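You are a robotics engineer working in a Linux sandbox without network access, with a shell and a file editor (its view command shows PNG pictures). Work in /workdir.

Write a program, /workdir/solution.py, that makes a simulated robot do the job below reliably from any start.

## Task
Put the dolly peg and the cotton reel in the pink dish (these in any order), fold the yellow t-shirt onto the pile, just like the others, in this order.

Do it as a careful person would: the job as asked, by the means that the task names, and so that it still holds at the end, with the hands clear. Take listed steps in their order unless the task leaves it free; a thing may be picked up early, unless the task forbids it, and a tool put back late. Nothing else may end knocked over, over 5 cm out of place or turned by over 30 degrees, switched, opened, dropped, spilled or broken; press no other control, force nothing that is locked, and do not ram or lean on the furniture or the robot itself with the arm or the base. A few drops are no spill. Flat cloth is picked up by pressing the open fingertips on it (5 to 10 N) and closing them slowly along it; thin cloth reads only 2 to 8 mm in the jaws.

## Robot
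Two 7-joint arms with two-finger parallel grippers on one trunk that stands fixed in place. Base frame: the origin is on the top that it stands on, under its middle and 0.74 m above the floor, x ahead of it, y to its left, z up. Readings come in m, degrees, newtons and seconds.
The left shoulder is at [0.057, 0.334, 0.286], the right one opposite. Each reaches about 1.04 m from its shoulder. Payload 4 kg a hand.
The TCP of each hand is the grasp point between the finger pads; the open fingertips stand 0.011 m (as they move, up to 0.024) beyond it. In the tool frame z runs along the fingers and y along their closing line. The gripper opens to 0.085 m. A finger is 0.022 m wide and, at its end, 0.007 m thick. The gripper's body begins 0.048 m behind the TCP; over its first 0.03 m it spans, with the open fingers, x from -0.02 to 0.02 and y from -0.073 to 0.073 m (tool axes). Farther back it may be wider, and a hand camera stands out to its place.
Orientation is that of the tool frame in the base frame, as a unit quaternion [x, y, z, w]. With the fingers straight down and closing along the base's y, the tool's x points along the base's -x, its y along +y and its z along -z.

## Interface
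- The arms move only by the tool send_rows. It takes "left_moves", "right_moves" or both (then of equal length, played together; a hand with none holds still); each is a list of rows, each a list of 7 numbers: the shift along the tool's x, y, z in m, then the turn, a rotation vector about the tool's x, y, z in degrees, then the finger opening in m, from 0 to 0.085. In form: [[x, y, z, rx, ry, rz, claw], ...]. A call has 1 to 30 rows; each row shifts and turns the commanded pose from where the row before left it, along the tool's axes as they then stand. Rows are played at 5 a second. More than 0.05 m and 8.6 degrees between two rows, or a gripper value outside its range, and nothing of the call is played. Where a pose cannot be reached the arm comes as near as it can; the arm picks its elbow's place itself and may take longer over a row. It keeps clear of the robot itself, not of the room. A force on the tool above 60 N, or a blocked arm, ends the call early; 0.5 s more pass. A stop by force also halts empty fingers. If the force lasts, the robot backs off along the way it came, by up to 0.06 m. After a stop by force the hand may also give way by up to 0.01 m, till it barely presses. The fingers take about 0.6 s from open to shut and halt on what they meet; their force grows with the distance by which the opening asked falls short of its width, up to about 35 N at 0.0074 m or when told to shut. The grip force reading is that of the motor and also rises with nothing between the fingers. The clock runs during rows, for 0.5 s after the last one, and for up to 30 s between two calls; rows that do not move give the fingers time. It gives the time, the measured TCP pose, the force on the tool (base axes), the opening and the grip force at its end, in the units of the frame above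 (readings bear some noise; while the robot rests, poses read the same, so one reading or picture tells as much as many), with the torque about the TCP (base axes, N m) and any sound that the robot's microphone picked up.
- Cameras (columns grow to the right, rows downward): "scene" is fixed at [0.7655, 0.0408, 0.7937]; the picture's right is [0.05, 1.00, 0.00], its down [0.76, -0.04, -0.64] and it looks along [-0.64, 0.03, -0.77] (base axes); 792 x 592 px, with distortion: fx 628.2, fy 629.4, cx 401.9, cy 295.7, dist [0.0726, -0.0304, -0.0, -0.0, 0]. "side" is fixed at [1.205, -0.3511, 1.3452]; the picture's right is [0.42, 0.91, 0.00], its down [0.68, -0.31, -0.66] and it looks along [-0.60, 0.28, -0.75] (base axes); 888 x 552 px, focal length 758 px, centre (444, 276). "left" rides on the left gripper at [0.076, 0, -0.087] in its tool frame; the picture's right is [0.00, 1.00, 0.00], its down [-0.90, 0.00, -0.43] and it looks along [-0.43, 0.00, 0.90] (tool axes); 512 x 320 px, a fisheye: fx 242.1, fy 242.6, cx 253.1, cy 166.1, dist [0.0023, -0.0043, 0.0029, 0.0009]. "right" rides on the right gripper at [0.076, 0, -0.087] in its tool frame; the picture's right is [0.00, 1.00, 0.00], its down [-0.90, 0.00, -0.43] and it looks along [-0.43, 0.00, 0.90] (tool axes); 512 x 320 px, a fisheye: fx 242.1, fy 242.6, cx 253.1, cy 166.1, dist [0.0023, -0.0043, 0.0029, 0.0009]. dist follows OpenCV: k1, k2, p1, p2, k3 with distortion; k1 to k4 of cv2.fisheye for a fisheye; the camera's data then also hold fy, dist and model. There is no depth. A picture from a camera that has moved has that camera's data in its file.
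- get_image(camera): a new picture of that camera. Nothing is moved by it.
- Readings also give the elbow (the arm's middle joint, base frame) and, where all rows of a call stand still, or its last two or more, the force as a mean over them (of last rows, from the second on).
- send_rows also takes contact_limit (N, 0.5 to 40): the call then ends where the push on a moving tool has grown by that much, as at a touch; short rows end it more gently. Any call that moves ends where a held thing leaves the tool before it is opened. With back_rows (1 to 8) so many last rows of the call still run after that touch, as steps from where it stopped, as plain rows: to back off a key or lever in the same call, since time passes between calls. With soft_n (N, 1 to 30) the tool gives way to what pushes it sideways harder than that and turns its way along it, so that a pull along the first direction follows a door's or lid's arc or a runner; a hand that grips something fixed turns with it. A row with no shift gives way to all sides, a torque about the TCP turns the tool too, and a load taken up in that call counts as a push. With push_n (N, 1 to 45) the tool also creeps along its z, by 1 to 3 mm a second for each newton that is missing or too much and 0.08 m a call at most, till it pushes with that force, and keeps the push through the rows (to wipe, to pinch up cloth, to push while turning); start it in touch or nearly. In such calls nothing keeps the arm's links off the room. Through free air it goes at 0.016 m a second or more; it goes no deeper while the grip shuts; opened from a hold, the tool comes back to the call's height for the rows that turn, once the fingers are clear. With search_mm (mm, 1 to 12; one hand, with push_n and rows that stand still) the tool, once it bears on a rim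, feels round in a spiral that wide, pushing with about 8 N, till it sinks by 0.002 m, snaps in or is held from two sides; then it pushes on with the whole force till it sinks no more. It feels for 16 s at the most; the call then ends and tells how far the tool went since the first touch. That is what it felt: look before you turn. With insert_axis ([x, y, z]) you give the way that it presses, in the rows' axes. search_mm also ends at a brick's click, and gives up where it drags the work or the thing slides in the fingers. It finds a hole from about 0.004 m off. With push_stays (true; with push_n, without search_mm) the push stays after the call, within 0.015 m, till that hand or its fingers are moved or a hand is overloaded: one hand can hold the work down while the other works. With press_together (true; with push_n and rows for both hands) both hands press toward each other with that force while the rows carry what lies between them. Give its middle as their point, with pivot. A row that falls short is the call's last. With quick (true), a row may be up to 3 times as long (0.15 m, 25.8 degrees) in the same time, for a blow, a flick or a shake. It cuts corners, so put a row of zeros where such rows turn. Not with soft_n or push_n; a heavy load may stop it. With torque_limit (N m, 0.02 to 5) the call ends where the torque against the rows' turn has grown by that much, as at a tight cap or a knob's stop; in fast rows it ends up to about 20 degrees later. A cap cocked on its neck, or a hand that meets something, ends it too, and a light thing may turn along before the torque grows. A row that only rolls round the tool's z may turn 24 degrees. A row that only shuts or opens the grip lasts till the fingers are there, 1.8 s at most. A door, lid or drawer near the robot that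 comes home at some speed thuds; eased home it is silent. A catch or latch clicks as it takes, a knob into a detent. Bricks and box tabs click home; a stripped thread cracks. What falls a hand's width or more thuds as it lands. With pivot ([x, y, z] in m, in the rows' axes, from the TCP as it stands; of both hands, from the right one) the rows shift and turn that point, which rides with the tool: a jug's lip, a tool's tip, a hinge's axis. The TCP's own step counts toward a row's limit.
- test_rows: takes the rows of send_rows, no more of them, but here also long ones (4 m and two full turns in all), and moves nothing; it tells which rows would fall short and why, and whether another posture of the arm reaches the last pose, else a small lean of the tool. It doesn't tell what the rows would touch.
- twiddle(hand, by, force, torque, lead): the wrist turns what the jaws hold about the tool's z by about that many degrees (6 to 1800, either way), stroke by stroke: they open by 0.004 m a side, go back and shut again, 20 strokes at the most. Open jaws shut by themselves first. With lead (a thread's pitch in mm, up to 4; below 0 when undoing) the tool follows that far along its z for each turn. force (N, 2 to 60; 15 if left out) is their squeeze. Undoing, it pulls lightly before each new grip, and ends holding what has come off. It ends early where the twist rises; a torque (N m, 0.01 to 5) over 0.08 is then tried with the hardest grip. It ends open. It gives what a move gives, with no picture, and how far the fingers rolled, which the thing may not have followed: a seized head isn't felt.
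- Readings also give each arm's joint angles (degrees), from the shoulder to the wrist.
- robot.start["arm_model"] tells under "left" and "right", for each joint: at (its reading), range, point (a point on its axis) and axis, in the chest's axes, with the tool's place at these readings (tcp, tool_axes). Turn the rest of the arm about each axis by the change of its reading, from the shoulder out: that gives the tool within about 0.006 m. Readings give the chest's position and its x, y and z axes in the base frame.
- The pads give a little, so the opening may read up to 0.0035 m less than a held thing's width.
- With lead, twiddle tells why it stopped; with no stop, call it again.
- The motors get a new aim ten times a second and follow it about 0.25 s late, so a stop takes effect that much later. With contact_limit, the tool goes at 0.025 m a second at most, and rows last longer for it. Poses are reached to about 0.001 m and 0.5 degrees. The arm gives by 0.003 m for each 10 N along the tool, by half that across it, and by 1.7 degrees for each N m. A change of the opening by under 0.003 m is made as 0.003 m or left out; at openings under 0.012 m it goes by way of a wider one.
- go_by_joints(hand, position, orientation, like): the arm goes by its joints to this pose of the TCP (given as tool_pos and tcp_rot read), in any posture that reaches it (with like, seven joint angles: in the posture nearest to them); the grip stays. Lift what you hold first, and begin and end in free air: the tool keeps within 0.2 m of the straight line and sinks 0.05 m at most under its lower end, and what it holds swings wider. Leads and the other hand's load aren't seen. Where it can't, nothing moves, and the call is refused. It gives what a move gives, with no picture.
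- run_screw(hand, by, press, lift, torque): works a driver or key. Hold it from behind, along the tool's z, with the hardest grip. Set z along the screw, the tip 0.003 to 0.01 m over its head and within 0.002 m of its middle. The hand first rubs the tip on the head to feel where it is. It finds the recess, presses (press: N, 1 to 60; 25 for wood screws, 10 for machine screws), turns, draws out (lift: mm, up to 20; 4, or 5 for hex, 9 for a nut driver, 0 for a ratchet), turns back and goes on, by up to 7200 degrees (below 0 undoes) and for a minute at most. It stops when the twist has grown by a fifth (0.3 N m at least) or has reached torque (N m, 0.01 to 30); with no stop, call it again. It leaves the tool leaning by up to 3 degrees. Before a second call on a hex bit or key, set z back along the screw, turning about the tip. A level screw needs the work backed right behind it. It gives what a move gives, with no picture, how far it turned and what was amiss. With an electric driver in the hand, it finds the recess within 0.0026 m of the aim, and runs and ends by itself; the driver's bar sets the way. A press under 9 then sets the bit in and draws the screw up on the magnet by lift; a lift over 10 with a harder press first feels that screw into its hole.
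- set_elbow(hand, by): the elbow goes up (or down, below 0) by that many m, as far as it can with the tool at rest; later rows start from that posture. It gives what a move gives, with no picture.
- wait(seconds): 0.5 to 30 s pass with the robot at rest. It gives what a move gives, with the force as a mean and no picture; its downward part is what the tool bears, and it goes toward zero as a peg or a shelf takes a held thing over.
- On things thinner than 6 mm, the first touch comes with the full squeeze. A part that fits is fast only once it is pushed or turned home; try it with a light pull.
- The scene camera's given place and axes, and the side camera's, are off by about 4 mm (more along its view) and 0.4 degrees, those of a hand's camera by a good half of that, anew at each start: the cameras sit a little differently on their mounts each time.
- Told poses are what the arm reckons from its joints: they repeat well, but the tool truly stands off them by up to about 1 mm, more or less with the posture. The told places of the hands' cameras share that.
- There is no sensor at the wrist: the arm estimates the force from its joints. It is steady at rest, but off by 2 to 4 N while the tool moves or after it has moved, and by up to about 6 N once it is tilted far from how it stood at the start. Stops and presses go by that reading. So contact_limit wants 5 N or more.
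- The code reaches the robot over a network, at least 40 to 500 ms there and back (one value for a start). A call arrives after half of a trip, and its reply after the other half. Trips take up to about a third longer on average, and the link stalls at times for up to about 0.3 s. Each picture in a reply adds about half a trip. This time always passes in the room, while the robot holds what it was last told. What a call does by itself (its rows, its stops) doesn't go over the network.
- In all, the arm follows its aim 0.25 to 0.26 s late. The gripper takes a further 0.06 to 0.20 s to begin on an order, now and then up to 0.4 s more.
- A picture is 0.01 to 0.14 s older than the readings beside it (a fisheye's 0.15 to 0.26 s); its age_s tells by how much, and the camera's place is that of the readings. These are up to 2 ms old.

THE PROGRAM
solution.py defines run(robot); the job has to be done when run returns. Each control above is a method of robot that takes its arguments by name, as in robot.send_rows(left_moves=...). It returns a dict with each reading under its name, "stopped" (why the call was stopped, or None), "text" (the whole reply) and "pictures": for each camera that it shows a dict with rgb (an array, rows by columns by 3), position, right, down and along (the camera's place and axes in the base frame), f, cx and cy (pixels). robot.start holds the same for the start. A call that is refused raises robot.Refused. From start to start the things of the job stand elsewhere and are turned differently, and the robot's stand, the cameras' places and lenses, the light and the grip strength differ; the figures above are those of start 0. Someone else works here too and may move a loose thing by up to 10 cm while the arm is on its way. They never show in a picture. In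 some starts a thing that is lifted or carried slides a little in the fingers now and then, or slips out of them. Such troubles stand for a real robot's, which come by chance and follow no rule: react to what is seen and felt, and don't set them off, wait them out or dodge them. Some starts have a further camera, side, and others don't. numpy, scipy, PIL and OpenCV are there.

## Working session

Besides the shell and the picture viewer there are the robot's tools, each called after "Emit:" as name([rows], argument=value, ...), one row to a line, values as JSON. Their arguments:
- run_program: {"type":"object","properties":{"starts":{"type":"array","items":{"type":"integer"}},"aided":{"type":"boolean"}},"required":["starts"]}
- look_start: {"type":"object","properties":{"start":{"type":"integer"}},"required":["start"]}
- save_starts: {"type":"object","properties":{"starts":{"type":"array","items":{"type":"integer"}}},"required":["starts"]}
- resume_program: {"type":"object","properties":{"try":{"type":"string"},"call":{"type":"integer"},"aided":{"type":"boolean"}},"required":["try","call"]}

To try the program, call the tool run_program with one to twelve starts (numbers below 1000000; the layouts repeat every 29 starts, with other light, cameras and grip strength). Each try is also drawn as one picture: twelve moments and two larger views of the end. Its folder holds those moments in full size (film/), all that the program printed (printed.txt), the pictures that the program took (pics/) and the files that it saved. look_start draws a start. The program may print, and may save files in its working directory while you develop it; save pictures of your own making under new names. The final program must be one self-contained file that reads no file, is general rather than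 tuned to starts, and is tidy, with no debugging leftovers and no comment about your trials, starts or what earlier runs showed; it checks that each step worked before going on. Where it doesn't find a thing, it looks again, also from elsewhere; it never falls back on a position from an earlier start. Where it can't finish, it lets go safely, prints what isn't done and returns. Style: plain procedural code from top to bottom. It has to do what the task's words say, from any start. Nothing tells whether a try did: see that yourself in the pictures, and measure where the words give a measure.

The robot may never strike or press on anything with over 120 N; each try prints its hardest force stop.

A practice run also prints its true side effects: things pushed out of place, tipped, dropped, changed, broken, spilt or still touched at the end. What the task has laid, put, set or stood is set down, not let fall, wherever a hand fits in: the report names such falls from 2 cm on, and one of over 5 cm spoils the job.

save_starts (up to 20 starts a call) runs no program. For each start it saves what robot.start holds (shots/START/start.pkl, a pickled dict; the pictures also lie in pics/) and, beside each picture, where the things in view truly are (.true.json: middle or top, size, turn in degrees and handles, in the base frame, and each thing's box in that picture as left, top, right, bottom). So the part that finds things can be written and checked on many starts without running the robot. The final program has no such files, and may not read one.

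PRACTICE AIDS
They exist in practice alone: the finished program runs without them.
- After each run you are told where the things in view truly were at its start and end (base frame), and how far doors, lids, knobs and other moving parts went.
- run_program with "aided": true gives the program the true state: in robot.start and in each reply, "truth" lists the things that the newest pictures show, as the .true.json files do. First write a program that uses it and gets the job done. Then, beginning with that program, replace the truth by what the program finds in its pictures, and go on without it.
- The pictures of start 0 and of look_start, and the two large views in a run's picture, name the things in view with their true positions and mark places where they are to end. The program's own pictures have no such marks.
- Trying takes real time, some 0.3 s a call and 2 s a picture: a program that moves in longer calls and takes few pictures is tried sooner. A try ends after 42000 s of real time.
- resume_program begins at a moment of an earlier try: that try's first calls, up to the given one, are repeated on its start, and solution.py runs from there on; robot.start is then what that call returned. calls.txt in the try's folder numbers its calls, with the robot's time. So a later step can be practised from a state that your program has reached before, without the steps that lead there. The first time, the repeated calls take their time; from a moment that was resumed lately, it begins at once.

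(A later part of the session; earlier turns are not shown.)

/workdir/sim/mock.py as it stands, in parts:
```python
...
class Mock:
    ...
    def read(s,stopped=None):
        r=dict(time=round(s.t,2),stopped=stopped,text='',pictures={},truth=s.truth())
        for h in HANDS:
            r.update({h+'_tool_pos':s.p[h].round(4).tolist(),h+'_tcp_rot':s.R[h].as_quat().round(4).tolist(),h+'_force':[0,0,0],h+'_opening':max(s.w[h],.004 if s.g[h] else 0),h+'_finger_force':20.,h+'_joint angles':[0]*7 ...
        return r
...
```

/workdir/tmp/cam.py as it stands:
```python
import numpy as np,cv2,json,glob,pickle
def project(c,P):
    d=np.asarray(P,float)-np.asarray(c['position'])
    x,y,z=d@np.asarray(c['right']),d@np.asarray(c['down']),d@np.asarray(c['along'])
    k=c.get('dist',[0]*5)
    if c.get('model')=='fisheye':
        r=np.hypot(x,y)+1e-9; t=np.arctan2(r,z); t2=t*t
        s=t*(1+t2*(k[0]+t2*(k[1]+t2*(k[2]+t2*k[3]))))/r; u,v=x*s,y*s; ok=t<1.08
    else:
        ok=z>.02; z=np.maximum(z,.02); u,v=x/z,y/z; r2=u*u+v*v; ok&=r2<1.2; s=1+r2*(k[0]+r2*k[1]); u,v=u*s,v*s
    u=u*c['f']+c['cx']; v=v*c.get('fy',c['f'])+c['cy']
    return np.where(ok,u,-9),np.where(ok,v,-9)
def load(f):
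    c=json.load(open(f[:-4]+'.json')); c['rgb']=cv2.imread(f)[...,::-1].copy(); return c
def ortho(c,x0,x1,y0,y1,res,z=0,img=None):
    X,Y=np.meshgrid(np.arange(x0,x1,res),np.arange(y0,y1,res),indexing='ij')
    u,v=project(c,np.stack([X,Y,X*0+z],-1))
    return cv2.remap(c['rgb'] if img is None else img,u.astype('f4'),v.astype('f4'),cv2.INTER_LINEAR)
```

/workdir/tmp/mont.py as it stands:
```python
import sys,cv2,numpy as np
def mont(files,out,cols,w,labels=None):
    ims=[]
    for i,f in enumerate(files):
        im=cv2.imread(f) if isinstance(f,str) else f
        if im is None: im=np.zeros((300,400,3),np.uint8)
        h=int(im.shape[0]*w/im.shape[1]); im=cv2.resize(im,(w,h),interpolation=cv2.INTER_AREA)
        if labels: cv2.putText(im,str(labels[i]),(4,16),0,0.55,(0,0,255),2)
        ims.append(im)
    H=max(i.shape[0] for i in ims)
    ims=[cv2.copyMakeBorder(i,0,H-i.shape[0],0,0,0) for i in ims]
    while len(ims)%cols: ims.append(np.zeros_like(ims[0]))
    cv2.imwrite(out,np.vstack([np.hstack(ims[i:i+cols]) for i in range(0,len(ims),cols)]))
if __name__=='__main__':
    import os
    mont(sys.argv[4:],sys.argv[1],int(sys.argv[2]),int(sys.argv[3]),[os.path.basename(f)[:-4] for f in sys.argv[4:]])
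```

Emit:
run_program(starts=[0,1,2,3,4,6,8,10,11,13,22,26], aided=true)

```text
start 0: the program ran to its end; ended at 54 s after 28 calls; force stops 0; side effects: none; picture: runs/009_start0/film.png
truly, at the start (base frame, m): dolly peg middle [0.262, 0.011, 0.008], turned -147.0 degrees; dolly dish top [0.196, -0.175, 0.004], turned 81.0 degrees; cotton reel middle [0.456, -0.14, 0.021], turned 151.0 degrees; yellow t-shirt middle [0.195, 0.216, 0.03], its own corners (two of the hem, then the upper outer ends) [[0.231, 0.226, 0.002], [0.255, 0.173, 0.002], [0.25, 0.214, 0.023], [0.167, 0.197, 0.001]], the middle of its top edge [0.203, 0.144, 0.003], 21% lying open; pink dish middle [0.196, -0.175, 0.018], turned 81.0 degrees; folded teal t-shirt middle [0.263, 0.537, 0.031], turned 88.0 degrees; folded red t-shirt middle [0.264, 0.548, 0.01], turned 85.0 degrees
truly, at the end (base frame, m): dolly peg middle [0.262, 0.011, 0.008], turned -147.0 degrees; dolly dish top [0.196, -0.175, 0.004], turned 81.0 degrees; cotton reel middle [0.456, -0.14, 0.021], turned 151.0 degrees; yellow t-shirt middle [0.195, 0.216, 0.03], its own corners (two of the hem, then the upper outer ends) [[0.231, 0.226, 0.002], [0.255, 0.173, 0.002], [0.25, 0.214, 0.023], [0.167, 0.197, 0.001]], the middle of its top edge [0.203, 0.144, 0.003], 21% lying open; pink dish middle [0.196, -0.175, 0.018], turned 81.0 degrees
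Traceback (most recent call last):
  File "solution.py", line 805, in run
    try: _run(SPY)
         ~~~~^^^^^
  File "solution.py", line 748, in run
    log('pile', now['pile'][0], np.degrees(now['pile'][1]))
                ~~~~~~~~~~~^^^
TypeError: 'NoneType' object is not subscriptable

start 1: the program ran to its end; ended at 145 s after 83 calls; force stops 0; side effects: none; picture: runs/009_start1/film.png
truly, at the start (base frame, m): dolly peg middle [0.364, 0.21, 0.008], turned 56.0 degrees; dolly dish top [0.239, -0.111, 0.004], turned -123.0 degrees; cotton reel middle [0.396, -0.108, 0.021], turned -3.0 degrees; yellow t-shirt middle [0.241, 0.323, 0.03], its own corners (two of the hem, then the upper outer ends) [[0.277, 0.321, 0.002], [0.284, 0.263, 0.002], [0.292, 0.304, 0.023], [0.208, 0.313, 0.001]], the middle of its top edge [0.226, 0.252, 0.003], 21% lying open; pink dish middle [0.239, -0.111, 0.018], turned -123.0 degrees
truly, at the end (base frame, m): dolly peg middle [0.248, -0.134, 0.012], turned -34.0 degrees; dolly dish top [0.237, -0.113, 0.004], turned -122.0 degrees; cotton reel middle [0.271, -0.116, 0.025], turned 18.0 degrees; yellow t-shirt middle [0.241, 0.323, 0.03], its own corners (two of the hem, then the upper outer ends) [[0.277, 0.321, 0.002], [0.284, 0.263, 0.002], [0.292, 0.304, 0.023], [0.208, 0.313, 0.001]], the middle of its top edge [0.226, 0.252, 0.003], 21% lying open; pink dish middle [0.237, -0.113, 0.018], turned -122.0 degrees
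reel True peg True room True [-0.06 -0.22] back True

start 2: the program ran to its end; ended at 137 s after 74 calls; force stops 0; side effects: none; picture: runs/009_start2/film.png
truly, at the start (base frame, m): dolly peg middle [0.332, -0.478, 0.008], turned -92.0 degrees; dolly dish top [0.116, -0.61, 0.004], turned 77.0 degrees; cotton reel middle [0.255, -0.532, 0.021], turned 122.0 degrees; yellow t-shirt middle [0.233, -0.248, 0.03], its own corners (two of the hem, then the upper outer ends) [[0.267, -0.262, 0.002], [0.254, -0.319, 0.002], [0.275, -0.283, 0.023], [0.199, -0.245, 0.001]], the middle of its top edge [0.195, -0.309, 0.003], 21% lying open; folded teal t-shirt middle [0.288, -0.005, 0.031], turned 121.0 degrees; folded red t-shirt middle [0.286, 0.006, 0.01], turned 118.0 degrees; pink dish middle [0.116, -0.61, 0.018], turned 77.0 degrees
truly, at the end (base frame, m): dolly peg middle [0.121, -0.63, 0.012], turned -14.0 degrees; dolly dish top [0.116, -0.611, 0.004], turned 76.0 degrees; cotton reel middle [0.096, -0.588, 0.025], turned 108.0 degrees; yellow t-shirt middle [0.233, -0.248, 0.03], its own corners (two of the hem, then the upper outer ends) [[0.267, -0.262, 0.002], [0.254, -0.319, 0.002], [0.275, -0.283, 0.023], [0.199, -0.245, 0.001]], the middle of its top edge [0.195, -0.309, 0.003], 21% lying open; folded teal t-shirt middle [0.288, -0.005, 0.031], turned 121.0 degrees
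reel True peg True room True [ 0.09 -0.79] back True

start 3: the program ran to its end; ended at 182 s after 83 calls; force stops 0; side effects: none; picture: runs/009_start3/film.png
truly, at the start (base frame, m): dolly peg middle [0.228, -0.098, 0.008], turned -114.0 degrees; dolly dish top [0.008, -0.162, 0.004], turned 85.0 degrees; cotton reel middle [0.383, 0.076, 0.021], turned 2.0 degrees; yellow t-shirt middle [0.123, 0.164, 0.03], its own corners (two of the hem, then the upper outer ends) [[0.158, 0.177, 0.002], [0.187, 0.126, 0.002], [0.178, 0.167, 0.023], [0.097, 0.142, 0.001]], the middle of its top edge [0.138, 0.093, 0.003], 21% lying open
truly, at the end (base frame, m): dolly peg middle [-0.017, -0.143, 0.012], turned -2.0 degrees; dolly dish top [-0.008, -0.159, 0.004], turned 86.0 degrees; cotton reel middle [0.018, -0.171, 0.025], turned 55.0 degrees; yellow t-shirt middle [0.123, 0.164, 0.03], its own corners (two of the hem, then the upper outer ends) [[0.158, 0.177, 0.002], [0.187, 0.126, 0.002], [0.178, 0.167, 0.023], [0.097, 0.142, 0.001]], the middle of its top edge [0.138, 0.093, 0.003], 21% lying open
reel True peg True room True [-0.06 -0.21] back True

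start 4: the program ran to its end; ended at 177 s after 89 calls; force stops 0; side effects: none; picture: runs/009_start4/film.png
truly, at the start (base frame, m): dolly peg middle [0.356, -0.562, 0.008], turned -73.0 degrees; dolly dish top [0.164, -0.517, 0.004], turned 106.0 degrees; cotton reel middle [0.418, -0.512, 0.021], turned -90.0 degrees; yellow t-shirt middle [0.274, -0.351, 0.03], its own corners (two of the hem, then the upper outer ends) [[0.31, -0.354, 0.002], [0.314, -0.413, 0.002], [0.324, -0.372, 0.023], [0.24, -0.359, 0.001]], the middle of its top edge [0.255, -0.42, 0.003], 21% lying open; folded teal t-shirt middle [0.239, -0.029, 0.031], turned 103.0 degrees; folded red t-shirt middle [0.237, -0.027, 0.01], turned 101.0 degrees; pink dish middle [0.164, -0.517, 0.018], turned 106.0 degrees
truly, at the end (base frame, m): dolly peg middle [0.149, -0.506, 0.012], turned 17.0 degrees; dolly dish top [0.163, -0.519, 0.004], turned 106.0 degrees; cotton reel middle [0.181, -0.543, 0.025], turned -108.0 degrees; yellow t-shirt middle [0.273, -0.351, 0.03], its own corners (two of the hem, then the upper outer ends) [[0.31, -0.354, 0.002], [0.314, -0.413, 0.002], [0.324, -0.372, 0.023], [0.24, -0.359, 0.001]], the middle of its top edge [0.255, -0.42, 0.003], 21% lying open; folded teal t-shirt middle [0.239, -0.029, 0.031], turned 103.0 degrees
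reel True peg True room True [-0.06 -0.7 ] back True

start 6: the program ran to its end; ended at 192 s after 77 calls; force stops 0; side effects: none; picture: runs/009_start6/film.png
truly, at the start (base frame, m): dolly peg middle [0.35, -0.181, 0.008], turned -3.0 degrees; dolly dish top [0.173, -0.025, 0.004], turned 75.0 degrees; cotton reel middle [0.337, -0.053, 0.021], turned -52.0 degrees; yellow t-shirt middle [0.229, 0.139, 0.03], its own corners (two of the hem, then the upper outer ends) [[0.262, 0.155, 0.002], [0.296, 0.107, 0.002], [0.284, 0.147, 0.023], [0.205, 0.115, 0.001]], the middle of its top edge [0.25, 0.07, 0.003], 21% lying open; pink dish middle [0.173, -0.025, 0.018], turned 75.0 degrees; folded teal t-shirt middle [0.258, 0.537, 0.031], turned 96.0 degrees
truly, at the end (base frame, m): dolly peg middle [0.175, -0.045, 0.012], turned -17.0 degrees; dolly dish top [0.173, -0.028, 0.004], turned 73.0 degrees; cotton reel middle [0.157, 0.005, 0.025], turned -8.0 degrees; yellow t-shirt middle [0.229, 0.139, 0.03], its own corners (two of the hem, then the upper outer ends) [[0.262, 0.155, 0.002], [0.296, 0.107, 0.002], [0.284, 0.147, 0.023], [0.205, 0.115, 0.001]], the middle of its top edge [0.25, 0.07, 0.003], 21% lying open
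reel True peg True room True [-0.06 -0.24] back True

start 8: the program ran to its end; ended at 142 s after 75 calls; force stops 0; side effects: none; picture: runs/009_start8/film.png
truly, at the start (base frame, m): dolly peg middle [0.197, -0.478, 0.008], turned -76.0 degrees; dolly dish top [0.315, -0.603, 0.004], turned -79.0 degrees; cotton reel middle [0.33, -0.339, 0.021], turned -158.0 degrees; yellow t-shirt middle [0.204, -0.147, 0.03], its own corners (two of the hem, then the upper outer ends) [[0.24, -0.137, 0.002], [0.265, -0.19, 0.002], [0.259, -0.149, 0.023], [0.176, -0.167, 0.001]], the middle of its top edge [0.213, -0.219, 0.003], 21% lying open; pink dish middle [0.315, -0.603, 0.018], turned -79.0 degrees; folded teal t-shirt middle [0.211, 0.062, 0.031], turned 73.0 degrees; folded red t-shirt middle [0.216, 0.069, 0.01], turned 70.0 degrees
truly, at the end (base frame, m): dolly peg middle [0.302, -0.589, 0.012], turned 9.0 degrees; dolly dish top [0.314, -0.604, 0.004], turned -80.0 degrees; cotton reel middle [0.347, -0.623, 0.025], turned 155.0 degrees; yellow t-shirt middle [0.204, -0.147, 0.03], its own corners (two of the hem, then the upper outer ends) [[0.24, -0.137, 0.002], [0.265, -0.19, 0.002], [0.259, -0.149, 0.023], [0.176, -0.167, 0.001]], the middle of its top edge [0.213, -0.219, 0.003], 21% lying open; folded teal t-shirt middle [0.211, 0.062, 0.031], turned 73.0 degrees
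reel True peg True room True [ 0.32 -0.73] back True

start 10: the program ran to its end; ended at 395 s after 250 calls; force stops 0; side effects: none; picture: runs/009_start10/film.png
truly, at the start (base frame, m): dolly peg middle [0.215, 0.386, 0.008], turned 4.0 degrees; dolly dish top [0.203, 0.555, 0.004], turned -119.0 degrees; cotton reel middle [0.02, 0.546, 0.021], turned -80.0 degrees; yellow t-shirt middle [0.207, 0.194, 0.03], its own corners (two of the hem, then the upper outer ends) [[0.171, 0.204, 0.002], [0.178, 0.262, 0.002], [0.161, 0.224, 0.023], [0.241, 0.196, 0.001]], the middle of its top edge [0.237, 0.26, 0.003], 21% lying open; folded teal t-shirt middle [0.224, -0.053, 0.031], turned -92.0 degrees; folded red t-shirt middle [0.223, -0.064, 0.01], turned -95.0 degrees; pink dish middle [0.203, 0.555, 0.018], turned -119.0 degrees
truly, at the end (base frame, m): dolly peg middle [0.215, 0.386, 0.008], turned 4.0 degrees; dolly dish top [0.204, 0.551, 0.004], turned -120.0 degrees; cotton reel middle [0.188, 0.582, 0.025], turned -81.0 degrees; yellow t-shirt middle [0.207, 0.194, 0.03], its own corners (two of the hem, then the upper outer ends) [[0.171, 0.204, 0.002], [0.178, 0.262, 0.002], [0.161, 0.224, 0.023], [0.241, 0.196, 0.001]], the middle of its top edge [0.237, 0.26, 0.003], 21% lying open; folded teal t-shirt middle [0.224, -0.053, 0.031], turned -92.0 degrees
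reel True peg False room True [0.19 0.71] back True

start 11: the program ran to its end; ended at 186 s after 84 calls; force stops 0; side effects: none; picture: runs/009_start11/film.png
truly, at the start (base frame, m): dolly peg middle [0.075, 0.591, 0.008], turned 163.0 degrees; dolly dish top [0.231, 0.674, 0.004], turned -104.0 degrees; cotton reel middle [0.01, 0.532, 0.021], turned 93.0 degrees; yellow t-shirt middle [0.244, 0.286, 0.03], its own corners (two of the hem, then the upper outer ends) [[0.208, 0.28, 0.002], [0.189, 0.335, 0.002], [0.19, 0.294, 0.023], [0.274, 0.302, 0.001]], the middle of its top edge [0.244, 0.358, 0.003], 21% lying open; folded teal t-shirt middle [0.233, 0.045, 0.031], turned -77.0 degrees; folded red t-shirt middle [0.235, 0.043, 0.01], turned -80.0 degrees; pink dish middle [0.231, 0.674, 0.018], turned -104.0 degrees
truly, at the end (base frame, m): dolly peg middle [0.232, 0.655, 0.012], turned 167.0 degrees; dolly dish top [0.23, 0.672, 0.004], turned -104.0 degrees; cotton reel middle [0.207, 0.7, 0.025], turned 99.0 degrees; yellow t-shirt middle [0.244, 0.286, 0.03], its own corners (two of the hem, then the upper outer ends) [[0.208, 0.28, 0.002], [0.189, 0.335, 0.002], [0.19, 0.294, 0.023], [0.274, 0.302, 0.001]], the middle of its top edge [0.244, 0.358, 0.003], 21% lying open; folded teal t-shirt middle [0.233, 0.045, 0.031], turned -77.0 degrees
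reel True peg True room True [0.24 0.85] back True

start 13: the program ran to its end; ended at 125 s after 75 calls; force stops 0; side effects: none; picture: runs/009_start13/film.png
truly, at the start (base frame, m): dolly peg middle [0.356, -0.163, 0.008], turned -58.0 degrees; dolly dish top [0.225, -0.389, 0.004], turned 121.0 degrees; cotton reel middle [0.376, -0.356, 0.021], turned 53.0 degrees; yellow t-shirt middle [0.234, 0.029, 0.03], its own corners (two of the hem, then the upper outer ends) [[0.271, 0.026, 0.002], [0.276, -0.032, 0.002], [0.285, 0.009, 0.023], [0.201, 0.02, 0.001]], the middle of its top edge [0.218, -0.042, 0.003], 21% lying open; pink dish middle [0.225, -0.389, 0.018], turned 121.0 degrees
truly, at the end (base frame, m): dolly peg middle [0.214, -0.377, 0.012], turned 30.0 degrees; dolly dish top [0.225, -0.39, 0.004], turned 121.0 degrees; cotton reel middle [0.27, -0.391, 0.025], turned 4.0 degrees; yellow t-shirt middle [0.234, 0.029, 0.03], its own corners (two of the hem, then the upper outer ends) [[0.271, 0.026, 0.002], [0.276, -0.032, 0.002], [0.285, 0.009, 0.023], [0.201, 0.02, 0.001]], the middle of its top edge [0.218, -0.042, 0.003], 21% lying open; folded teal t-shirt middle [0.303, 0.272, 0.031], turned 75.0 degrees; folded red t-shirt middle [0.307, 0.281, 0.01], turned 73.0 degrees; pink dish middle [0.225, -0.39, 0.018], turned 121.0 degrees
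reel True peg True room True [ 0.24 -0.54] back True

start 22: the program ran to its end; ended at 148 s after 76 calls; force stops 0; side effects: none; picture: runs/009_start22/film.png
truly, at the start (base frame, m): dolly peg middle [0.2, -0.17, 0.008], turned 52.0 degrees; dolly dish top [0.366, 0.003, 0.004], turned -108.0 degrees; cotton reel middle [0.384, -0.172, 0.021], turned -170.0 degrees; yellow t-shirt middle [0.264, 0.256, 0.03], its own corners (two of the hem, then the upper outer ends) [[0.301, 0.257, 0.002], [0.312, 0.2, 0.002], [0.317, 0.241, 0.023], [0.232, 0.244, 0.001]], the middle of its top edge [0.255, 0.184, 0.003], 21% lying open; pink dish middle [0.366, 0.003, 0.018], turned -108.0 degrees
truly, at the end (base frame, m): dolly peg middle [0.359, -0.016, 0.012], turned -18.0 degrees; dolly dish top [0.362, 0.004, 0.004], turned -108.0 degrees; cotton reel middle [0.347, 0.037, 0.025], turned -127.0 degrees; yellow t-shirt middle [0.264, 0.256, 0.03], its own corners (two of the hem, then the upper outer ends) [[0.301, 0.257, 0.002], [0.312, 0.2, 0.002], [0.317, 0.241, 0.023], [0.232, 0.244, 0.001]], the middle of its top edge [0.255, 0.184, 0.003], 21% lying open
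reel True peg True room True [-0.06  0.2 ] back True

start 26: the program ran to its end; ended at 135 s after 75 calls; force stops 0; side effects: none; picture: runs/009_start26/film.png
truly, at the start (base frame, m): dolly peg middle [0.197, -0.225, 0.008], turned -105.0 degrees; dolly dish top [0.222, -0.07, 0.004], turned -50.0 degrees; cotton reel middle [0.356, -0.146, 0.021], turned 51.0 degrees; yellow t-shirt middle [0.159, 0.19, 0.03], its own corners (two of the hem, then the upper outer ends) [[0.195, 0.187, 0.002], [0.199, 0.128, 0.002], [0.209, 0.168, 0.023], [0.125, 0.183, 0.001]], the middle of its top edge [0.14, 0.121, 0.003], 21% lying open; pink dish middle [0.222, -0.07, 0.018], turned -50.0 degrees
truly, at the end (base frame, m): dolly peg middle [0.21, -0.063, 0.012], turned -140.0 degrees; dolly dish top [0.224, -0.069, 0.004], turned -50.0 degrees; cotton reel middle [0.264, -0.07, 0.025], turned 29.0 degrees; yellow t-shirt middle [0.159, 0.19, 0.03], its own corners (two of the hem, then the upper outer ends) [[0.195, 0.187, 0.002], [0.199, 0.128, 0.002], [0.209, 0.168, 0.023], [0.125, 0.183, 0.001]], the middle of its top edge [0.14, 0.121, 0.003], 21% lying open; pink dish middle [0.224, -0.069, 0.018], turned -50.0 degrees
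reel True peg True room True [ 0.34 -0.43] back True
```

```bash
cd /workdir/runs; for s in 0 1 2 3 4 6 8 10 11 13 22 26; do echo "== $s"; grep -E "^(table|pile|parked)" 009_start$s/log.txt | cut -c1-200; grep -E "STOP|REFUSED|#" 009_start$s/log.txt | cut -c1-220 | sort | uniq -c | head -8; tail -3 009_start$s/log.txt | grep -o "real=[0-9]*"; done; grep near 009_start0/log.txt | head; grep -E "near peg" 009_start10/log.txt | head
```

```text
== 0
table (array([-0.16, -0.45]), array([0.49 , 0.418])) (array([-0.2 , -0.49]), array([0.74 , 0.458]))
== 1
table (array([-0.16 , -0.398]), array([0.494, 0.998])) (array([-0.2  , -0.438]), array([0.744, 1.038]))
pile [0.157 0.6  ] 343.5
parked (array([-0.059, -0.221]), np.float64(4.136430327226561))
real=670
real=680
== 2
table (array([-0.16 , -0.938]), array([0.494, 0.45 ])) (array([-0.2  , -0.978]), array([0.744, 0.49 ]))
pile [ 0.288 -0.003] 29.999999999999996
parked (array([ 0.089, -0.787]), np.float64(2.9059732045705586))
real=578
real=589
== 3
table (array([-0.16, -0.49]), array([0.442, 0.89 ])) (array([-0.2 , -0.53]), array([0.692, 0.93 ]))
pile [0.144 0.541] 330.00000000000006
parked (array([-0.058, -0.214]), np.float64(-0.07853981633974483))
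real=772
real=790
== 4
table (array([-0.16 , -0.946]), array([0.49 , 0.454])) (array([-0.2  , -0.986]), array([0.74 , 0.494]))
pile [ 0.238 -0.032] 16.5
parked (array([-0.062, -0.698]), np.float64(0.31415926535897926))
      1       # stopped in row 1 (right hand): the force on the tool changed by as much as was asked; the commanded pose now lies on the row's line, as far along as the tool got
      1       STOP stopped in row 1 (right hand): the force on the tool changed by as much as was asked; the commanded pose now lies on the row's line, as far along as the tool got
real=803
real=813
== 6
table (array([-0.16 , -0.442]), array([0.49 , 0.942])) (array([-0.2  , -0.482]), array([0.74 , 0.982]))
pile [0.253 0.533] 9.0
parked (array([-0.057, -0.244]), np.float64(3.3772121026090276))
      1       # left hand out of reach, approached as far as the arm can: row 1 (row 1: the arm can't take that pose from this posture; short by 0.0 m and 3.0 degrees)
      2       # the right forearm leant on something, up to 25 N
real=822
real=836
== 8
table (array([-0.16, -0.85]), array([0.49 , 0.546])) (array([-0.2 , -0.89]), array([0.74 , 0.586]))
pile [0.21  0.071] 343.5
parked (array([ 0.317, -0.725]), np.float64(0.1832595714594046))
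real=591
real=604
== 10
table (array([-0.16 , -0.542]), array([0.622, 0.842])) (array([-0.2  , -0.582]), array([0.642, 0.882]))
pile [ 0.218 -0.056] 184.5
parked (array([0.186, 0.706]), np.float64(3.141592653589793))
real=1471
real=1481
== 11
table (array([-0.16 , -0.446]), array([0.622, 0.942])) (array([-0.2  , -0.486]), array([0.642, 0.982]))
pile [0.233 0.042] 195.0
parked (array([0.24 , 0.853]), np.float64(2.9059732045705586))
real=763
real=778
== 13
table (array([-0.16 , -0.642]), array([0.49 , 0.742])) (array([-0.2  , -0.682]), array([0.74 , 0.782]))
pile [0.299 0.276] 343.5
parked (array([ 0.24, -0.54]), np.float64(0.5235987755982987))
      1       # stopped in row 1 (right hand): the force on the tool changed by as much as was asked; the commanded pose now lies on the row's line, as far along as the tool got
      1       STOP stopped in row 1 (right hand): the force on the tool changed by as much as was asked; the commanded pose now lies on the row's line, as far along as the tool got
real=570
real=579
== 22
table (array([-0.16, -0.45]), array([0.49 , 0.926])) (array([-0.2 , -0.49]), array([0.74 , 0.966]))
pile [0.321 0.607] 0.0
parked (array([-0.06 ,  0.203]), np.float64(1.7802358370342162))
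real=630
real=639
== 26
table (array([-0.16 , -0.498]), array([0.442, 0.894])) (array([-0.2  , -0.538]), array([0.692, 0.934]))
pile [0.243 0.52 ] 21.0
parked (array([ 0.338, -0.427]), np.float64(0.18325957145940452))
real=579
real=588
near peg ((array([0.229, 0.601]), np.float64(2.6098737666697884)), np.float64(0.8520920753479004))
near peg ((array([0.23 , 0.603]), np.float64(2.629202324071311)), np.float64(0.8026783752441405))
near peg ((array([0.271, 0.507]), np.float64(1.051647427062011)), np.float64(0.5212434005737304))
near peg ((array([0.188, 0.397]), np.float64(0.7188308540542637)), np.float64(0.5782472229003905))
near peg ((array([0.271, 0.512]), np.float64(1.0714506929278405)), np.float64(0.6473125076293945))
near peg ((array([0.182, 0.395]), np.float64(0.7853990955038298)), np.float64(0.5155633926391602))
near peg ((array([0.231, 0.603]), np.float64(2.6113762555777837)), np.float64(0.70036865234375))
near peg ((array([0.27 , 0.511]), np.float64(1.0427188466123842)), np.float64(0.6594404602050781))
near peg ((array([0.182, 0.394]), np.float64(0.7550975154628538)), np.float64(0.5082106399536133))
near peg ((array([0.269, 0.51 ]), np.float64(1.046001525551043)), np.float64(0.705259895324707))
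```

```bash
cd /workdir/runs; ls 009_start0/pics | head -40; python ../tmp/mont.py ../tmp/a.png 3 512 $(ls 009_start0/pics/*.png | grep -v 000_ | head -9)
```

```text
000_left.json
000_left.png
000_right.json
000_right.png
000_scene.json
000_scene.png
000_side.json
000_side.png
006_left.json
006_left.png
007_right.json
007_right.png
009_left.json
009_left.png
010_right.json
010_right.png
014_right.json
014_right.png
016_right.json
016_right.png
020_left.json
020_left.png
023_left.json
023_left.png
027_right.json
027_right.png
029_right.json
029_right.png
033_left.json
033_left.png
035_left.json
035_left.png
```

View /workdir/tmp/a.png

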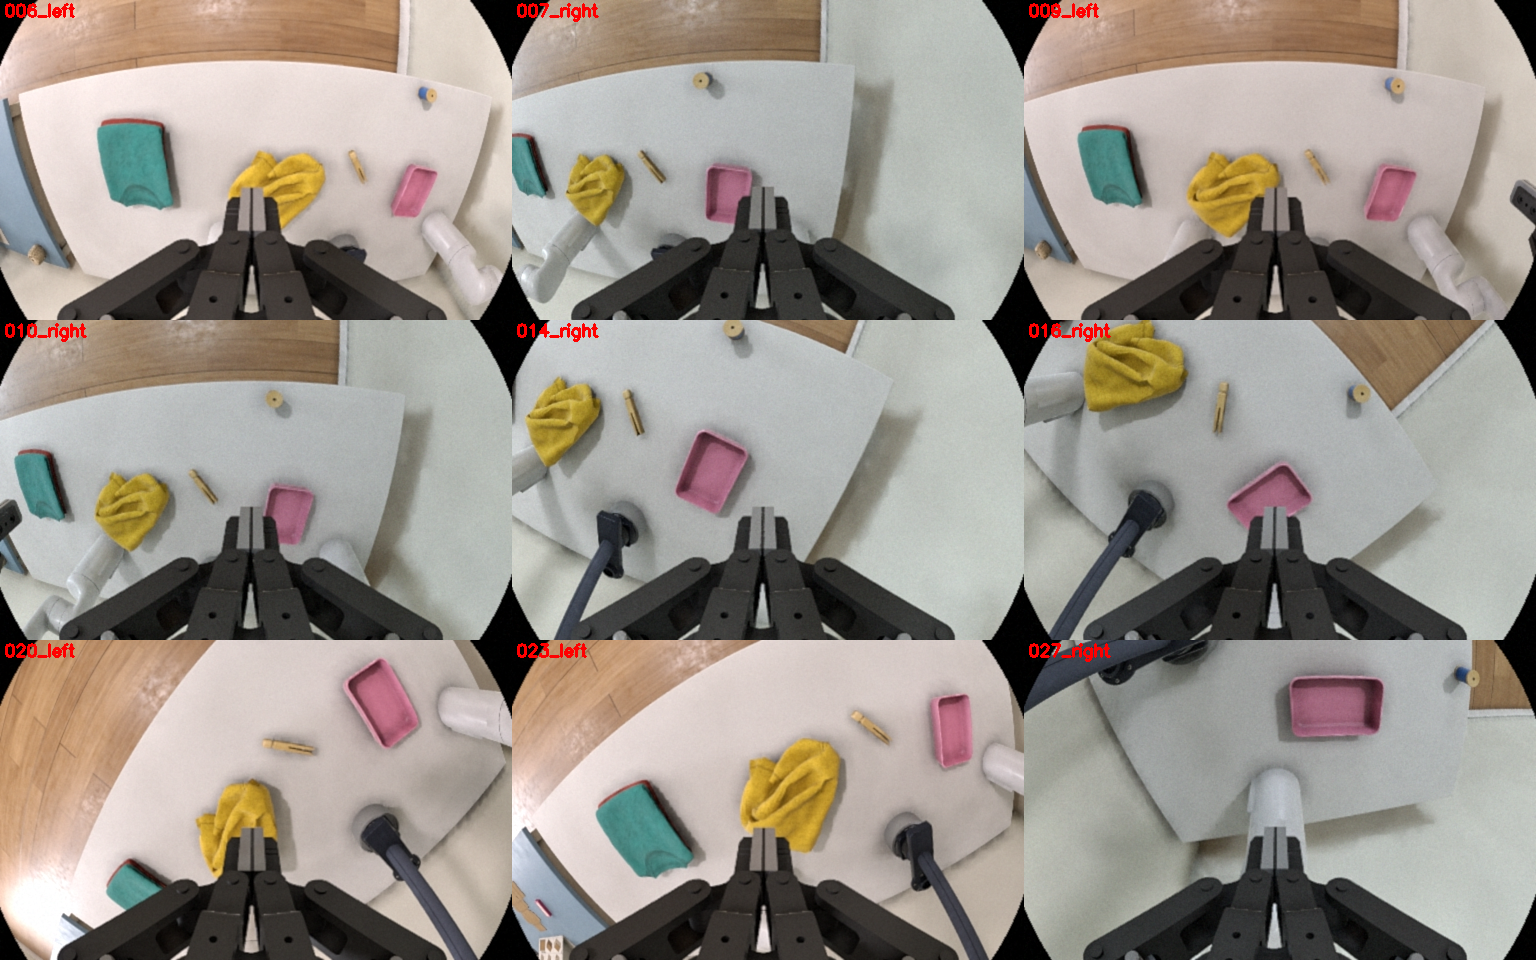

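```bash
cd /workdir/runs; grep -B3 -A1 -E "leant|out of reach" 009_start6/log.txt | cut -c1-220; grep -B2 -A4 STOP 009_start4/log.txt 009_start13/log.txt | cut -c1-220; grep -n -E "near|^[0-9]+ t" 009_start10/log.txt | sed -n 30,75p | cut -c1-160; ls 009_start10/pics/*.png | head -30 | tr '\n' ' '
```

```text
      l [-0.0336, -0.1884, 0.0421] F[1.6, 0.5, 4.6] o0.0043 g38.0 q[69, 50, -24, 99, -22, 31, -79]
60 t=141.0 real=618 slide_dish/make_room {'left_moves': 2}
      l [-0.033, -0.1902, 0.0467] F[1.1, 0.3, -0.9] o0.024 g0.0 q[68, 49, -24, 100, -22, 30, -78]
      # left hand out of reach, approached as far as the arm can: row 1 (row 1: the arm can't take that pose from this posture; short by 0.0 m and 3.0 degrees)
61 t=143.8 real=628 slide_dish/make_room {'left_moves': 5}
--
      l [0.3803, 0.2589, 0.3834] F[1.3, -0.7, -1.1] o0.0 g33.1 q[18, 2, 6, 91, 0, 88, -12]
63 t=153.4 real=670 look_at/find_dish/slide_dish {'right_moves': 19}
      r [-0.0593, -0.2511, 0.2059] F[0.1, -1.7, 0.0] o0.0 g33.1 q[93, -21, -35, 139, -14, 60, -37]
      # the right forearm leant on something, up to 25 N
64 t=0.0 real=673 take_picture/look_at/find_dish/slide_dish {'camera': 'right'}
parked (array([-0.057, -0.244]), np.float64(3.3772121026090276))
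65 t=159.6 real=696 rest/slide_dish {'right_moves': 20}
      r [0.3827, -0.2596, 0.3817] F[0.1, -0.5, -1.0] o0.0 g33.0 q[24, 2, 13, 91, -1, 88, -11]
      # the right forearm leant on something, up to 25 N
66 t=164.3 real=714 slide_dish {'left_moves': 15}
009_start4/log.txt-61 t=112.7 real=508 set_in_dish/put_in_dish {'right_moves': 1, 'contact_limit': 7}
009_start4/log.txt-      r [0.1646, -0.5, 0.0314] F[0.6, 1.6, -0.4] o0.0151 g32.8 q[-3, 46, 26, 134, 12, 32, 32]
009_start4/log.txt:      STOP stopped in row 1 (right hand): the force on the tool changed by as much as was asked; the commanded pose now lies on the row's line, as far along as the tool got
009_start4/log.txt-      # stopped in row 1 (right hand): the force on the tool changed by as much as was asked; the commanded pose now lies on the row's line, as far along as the tool got
009_start4/log.txt-62 t=114.0 real=537 set_in_dish/put_in_dish {'right_moves': 2}
009_start4/log.txt-      r [0.1646, -0.5, 0.0316] F[-0.1, 1.6, -0.4] o0.0259 g0.1 q[-2, 46, 26, 134, 12, 32, 32]
009_start4/log.txt-63 t=115.7 real=560 set_in_dish/put_in_dish {'right_moves': 5}
--
009_start13/log.txt-47 t=75.3 real=342 set_in_dish/put_in_dish {'right_moves': 1, 'contact_limit': 7}
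009_start13/log.txt-      r [0.2224, -0.3722, 0.0344] F[-1.3, -0.6, 1.7] o0.0148 g36.9 q[9, 39, 4, 135, 16, 36, 9]
009_start13/log.txt:      STOP stopped in row 1 (right hand): the force on the tool changed by as much as was asked; the commanded pose now lies on the row's line, as far along as the tool got
009_start13/log.txt-      # stopped in row 1 (right hand): the force on the tool changed by as much as was asked; the commanded pose now lies on the row's line, as far along as the tool got
009_start13/log.txt-48 t=76.5 real=348 set_in_dish/put_in_dish {'right_moves': 2}
009_start13/log.txt-      r [0.2229, -0.372, 0.0346] F[-1.4, -0.4, 0.4] o0.026 g0.1 q[9, 38, 4, 135, 16, 36, 9]
009_start13/log.txt-49 t=78.2 real=355 set_in_dish/put_in_dish {'right_moves': 5}
50:26 t=52.9 real=215 set_in_dish/put_in_dish {'left_moves': 6}
52:27 t=0.0 real=218 take_picture/set_in_dish/put_in_dish {'camera': 'left'}
53:28 t=56.6 real=235 set_in_dish/put_in_dish {'left_moves': 1, 'contact_limit': 7}
55:29 t=58.0 real=239 set_in_dish/put_in_dish {'left_moves': 2}
57:30 t=59.9 real=248 set_in_dish/put_in_dish {'left_moves': 5}
59:31 t=62.9 real=259 rest/put_in_dish {'left_moves': 11}
61:32 t=65.6 real=269 look_at/find_dish/put_in_dish {'left_moves': 9}
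63:33 t=0.0 real=272 take_picture/look_at/find_dish/put_in_dish {'camera': 'left'}
65:34 t=67.0 real=276 look_at/find_dish/put_in_dish {'left_moves': 1}
67:35 t=0.0 real=278 take_picture/look_at/find_dish/put_in_dish {'camera': 'left'}
68:36 t=69.7 real=288 look_at/find/put_in_dish {'left_moves': 6}
70:37 t=0.0 real=290 take_picture/look_at/find/put_in_dish {'camera': 'left'}
71:38 t=71.0 real=294 look_at/find/put_in_dish {'left_moves': 1}
73:39 t=0.0 real=297 take_picture/look_at/find/put_in_dish {'camera': 'left'}
74:40 t=73.6 real=306 rest/find/put_in_dish {'left_moves': 7}
76:41 t=75.0 real=311 look_at/find/put_in_dish {'right_moves': 3}
78:42 t=0.0 real=313 take_picture/look_at/find/put_in_dish {'camera': 'right'}
79:43 t=76.7 real=318 rest/find/put_in_dish {'right_moves': 3}
81:44 t=79.0 real=328 look_at/find/put_in_dish {'left_moves': 7}
83:45 t=0.0 real=330 take_picture/look_at/find/put_in_dish {'camera': 'left'}
84:46 t=81.7 real=339 rest/find/put_in_dish {'left_moves': 8}
86:47 t=84.0 real=349 look_at/find/put_in_dish {'right_moves': 7}
88:48 t=0.0 real=352 take_picture/look_at/find/put_in_dish {'camera': 'right'}
89:49 t=86.7 real=361 rest/find/put_in_dish {'right_moves': 7}
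91:50 t=88.6 real=369 look_at/find/put_in_dish {'left_moves': 5}
93:51 t=0.0 real=371 take_picture/look_at/find/put_in_dish {'camera': 'left'}
94:52 t=90.8 real=379 look_at/find/put_in_dish {'left_moves': 5}
96:53 t=0.0 real=382 take_picture/look_at/find/put_in_dish {'camera': 'left'}
97:54 t=93.1 real=390 look_at/find/put_in_dish {'left_moves': 5}
99:55 t=0.0 real=392 take_picture/look_at/find/put_in_dish {'camera': 'left'}
100:56 t=95.8 real=402 look_at/find/put_in_dish {'left_moves': 7}
102:57 t=0.0 real=404 take_picture/look_at/find/put_in_dish {'camera': 'left'}
103:58 t=97.8 real=411 look_at/find/put_in_dish {'left_moves': 4}
105:59 t=0.0 real=413 take_picture/look_at/find/put_in_dish {'camera': 'left'}
106:near peg ((array([0.229, 0.601]), np.float64(2.6098737666697884)), np.float64(0.8520920753479004))
107:60 t=101.3 real=426 take_small/put_in_dish {'left_moves': 12}
109:61 t=0.0 real=428 take_picture/take_small/put_in_dish {'camera': 'left'}
110:62 t=105.1 real=442 rest/put_in_dish {'left_moves': 12}
112:63 t=0.0 real=444 take_picture/put_in_dish {'camera': 'left'}
113:64 t=0.0 real=446 take_picture/put_in_dish {'camera': 'right'}
114:65 t=109.1 real=458 look_at/find_dish/put_in_dish {'left_moves': 9}
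116:66 t=0.0 real=461 take_picture/look_at/find_dish/put_in_dish {'camera': 'left'}
117:67 t=112.3 real=472 look_at/find/put_in_dish {'left_moves': 6}
119:68 t=0.0 real=475 take_picture/look_at/find/put_in_dish {'camera': 'left'}
120:69 t=114.9 real=483 rest/find/put_in_dish {'left_moves': 7}
122:70 t=116.3 real=489 look_at/find/put_in_dish {'right_moves': 3}
009_start10/pics/000_left.png 009_start10/pics/000_right.png 009_start10/pics/000_scene.png 009_start10/pics/000_side.png 009_start10/pics/006_left.png 009_start10/pics/007_right.png 009_start10/pics/009_left.png 009_start10/pics/011_right.png 009_start10/pics/015_right.png 009_start10/pics/019_left.png 009_start10/pics/021_left.png 009_start10/pics/024_left.png 009_start10/pics/026_left.png 009_start10/pics/028_left.png 009_start10/pics/035_left.png 009_start10/pics/043_left.png 009_start10/pics/045_left.png 009_start10/pics/047_left.png 009_start10/pics/050_left.png 009_start10/pics/053_right.png 009_start10/pics/057_left.png 009_start10/pics/061_right.png 009_start10/pics/064_left.png 009_start10/pics/067_left.png 009_start10/pics/069_left.png 009_start10/pics/071_left.png 009_start10/pics/074_left.png 009_start10/pics/077_left.png 009_start10/pics/079_left.png 009_start10/pics/080_right.png 
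```

```bash
cd /workdir/runs; python ../tmp/mont.py ../tmp/a.png 3 512 $(ls 009_start10/pics/*.png | grep -v 000_ | sed -n '1p;2p;3p;5p;8p;12p;14p;15p;16p')
```

```text
(no output)
```

View /workdir/tmp/a.png

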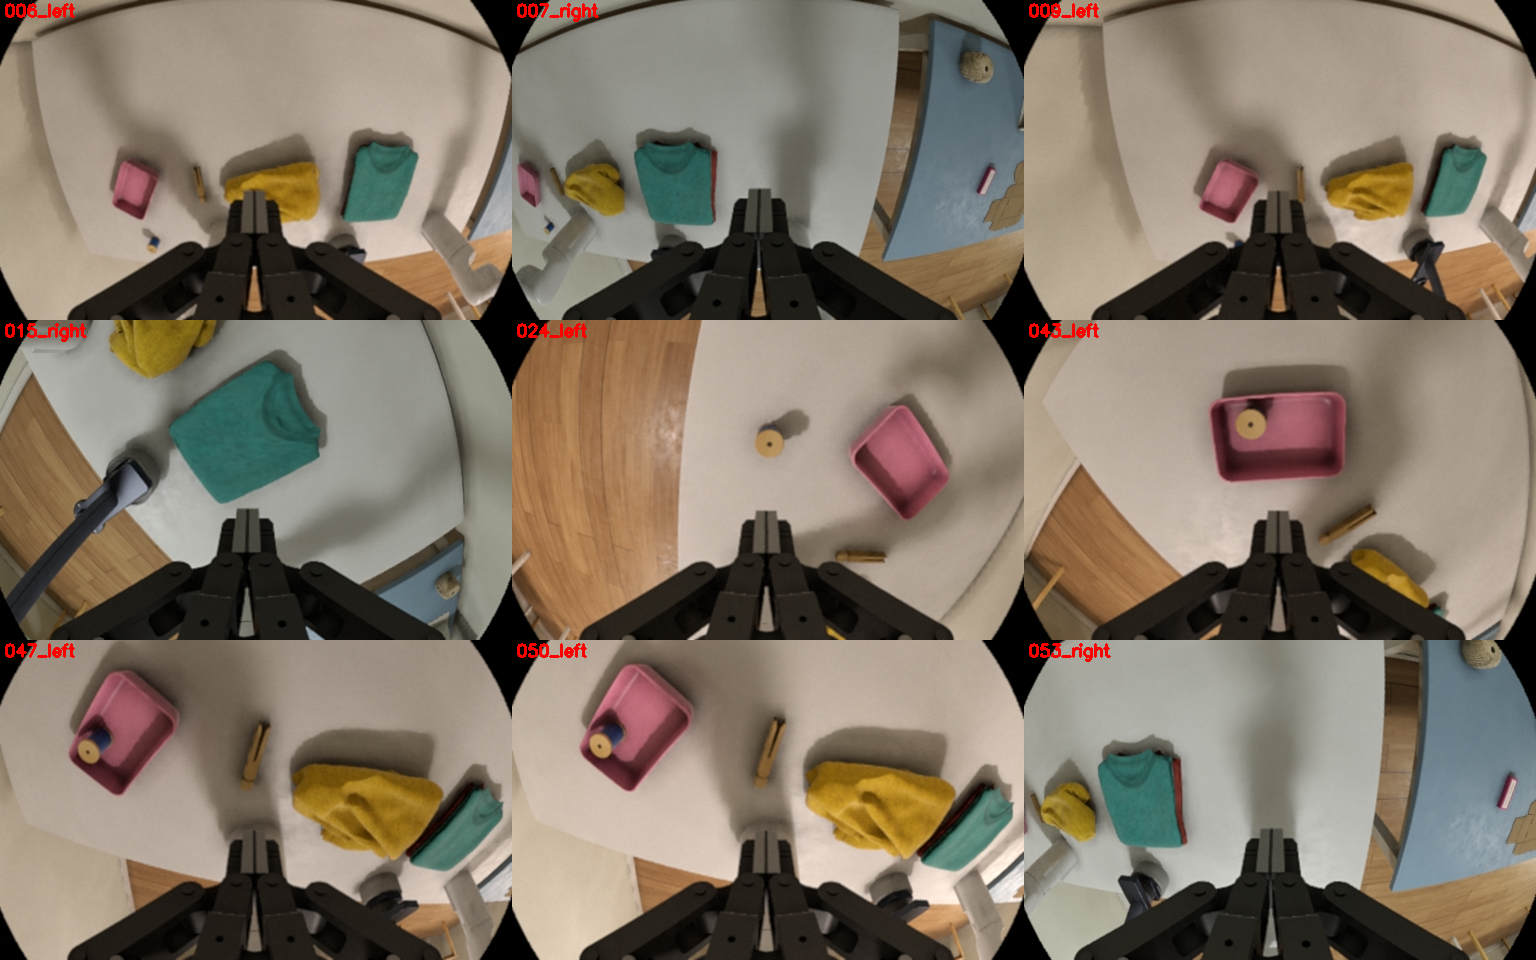

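```bash
cd /workdir; cat > tmp/ev.py <<'E'
import sys,glob,json,numpy as np,cv2
sys.path.insert(0,'/workdir/tmp')
from cam import load
from mont import mont
np.set_printoptions(precision=3,suppress=True,linewidth=220)
G={'log':lambda *a:None}
exec(compile(open('/workdir/tmp/clean.py').read(),'/workdir/tmp/clean.py','exec'),G)
now=G['now']
class Fake:
    def __init__(s,c): s.c=c
    def get_image(s,camera): return {'pictures':{camera:s.c}}
def shots(run):
    P=[f for f in sorted(glob.glob(run+'/pics/*.png'),key=lambda f:int(f.split('/')[-1].split('_')[0])) if '/000_' not in f]
    S=sorted(glob.glob(run+'/state_*.json'),key=lambda f:int(f.split('_')[-1][:-5]))
    return list(zip(P,S))
def pic(f,sf,regain=False,keep=False):
    st=json.load(open(sf));h=f.split('_')[-1][:-4]
    for k in('left','right'): now[k]=np.array(st['poses'][k])
    now['reply']={k+'_opening':st['open'][k] for k in('left','right')}
    if not keep: now['gain']={} if regain else {k:np.array(v,np.float32) for k,v in st['gain'].items()}
    now['table']=tuple(np.array(st['table']))
    c=load(f)
    if h in('left','right'): c=G['take_picture'](Fake(c),h)
    return c,st,{t['name']:t for t in st['truth']}
E
cat > /tmp/d.py <<'E'
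from ev import *
sh=shots('/workdir/runs/009_start10')
for f,sf in sh:
    if '047_' in f or '043_' in f:
        c,st,T=pic(f,sf)
        v=G['from_above'](c,(.21,.39),.2,.008,.001)
        out=np.hstack([v['rgb'][...,::-1],np.dstack([v['hsv'][...,1]]*3),np.dstack([G['coloured'](v,'wood','blue','yellow').astype('u1')*255]*3),np.dstack([v['known'].astype('u1')*255]*3)])
        cv2.imwrite('/workdir/tmp/%s.png'%('a' if '047' in f else 'b'),out)
        print(st['gain'],v['hsv'][200,170:230:3])
E
cd tmp; PYTHONPATH=. python /tmp/d.py
```

```text
Traceback (most recent call last):
  File "/tmp/d.py", line 1, in <module>
    from ev import *
  File "/workdir/tmp/ev.py", line 1, in <module>
    import sys,glob,json,numpy as np,cv2
ModuleNotFoundError: No module named 'cv2'
```

View /workdir/tmp/a.png

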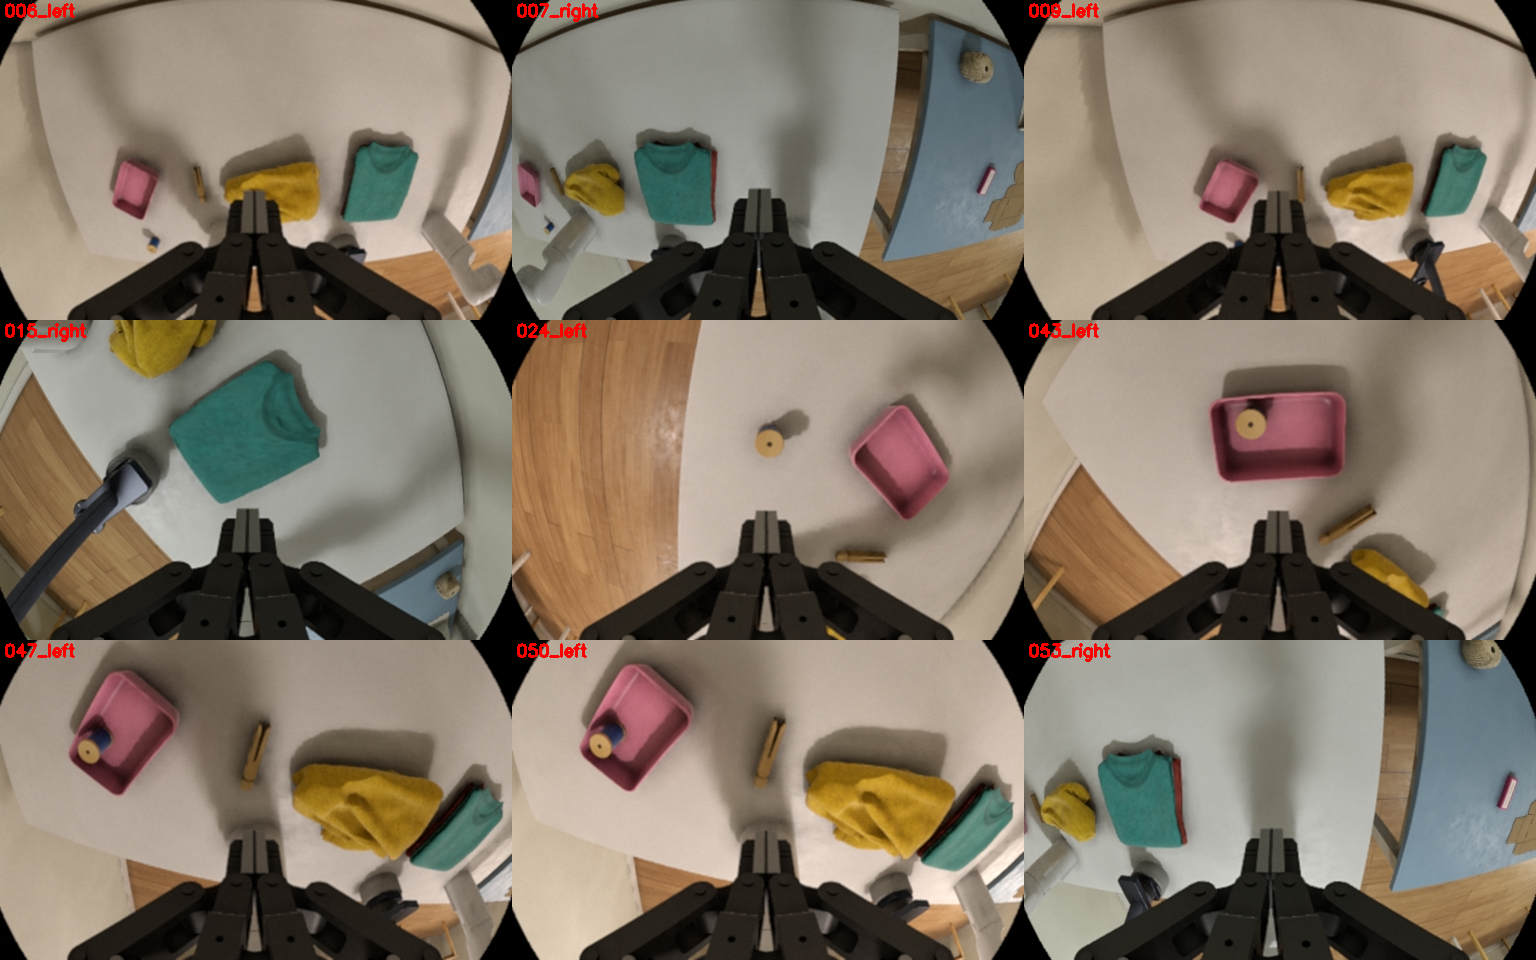

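```bash
cd /workdir/tmp; cp /tmp/d.py d.py; python d.py
```

```text
{'left': [1.0160428285598755, 1.1046512126922607, 1.1912225484848022], 'right': [1.2582781314849854, 1.2582781314849854, 1.3103448152542114]} [[ 20  10 159]
 [ 25  10 152]
 [ 21  12 150]
 [ 20  16 144]
 [ 19  31 138]
 [ 18  78 124]
 [ 19 127 114]
 [ 20 146 110]
 [ 19 136 118]
 [ 20 135 113]
 [ 19 157  86]
 [ 19 174  69]
 [ 18 160  62]
 [ 19 124  66]
 [ 15  73  70]
 [ 19  59  73]
 [ 18  56  82]
 [ 19  48  91]
 [ 21  45  97]
 [ 18  43 102]]
{'left': [1.0160428285598755, 1.1046512126922607, 1.1912225484848022], 'right': [1.2582781314849854, 1.2582781314849854, 1.3103448152542114]} [[ 12   9 141]
 [ 21  13 134]
 [ 23  17 123]
 [ 17  15 116]
 [ 21  16 111]
 [ 17  60 106]
 [ 19 130 108]
 [ 19 150  92]
 [ 19 186  70]
 [ 19 140 109]
 [ 18 129 107]
 [ 18 102  75]
 [ 19  68  64]
 [ 20  53  72]
 [ 21  53  82]
 [ 23  50  86]
 [ 20  42  92]
 [ 21  41  99]
 [ 21  39 105]
 [ 16  40 109]]
```

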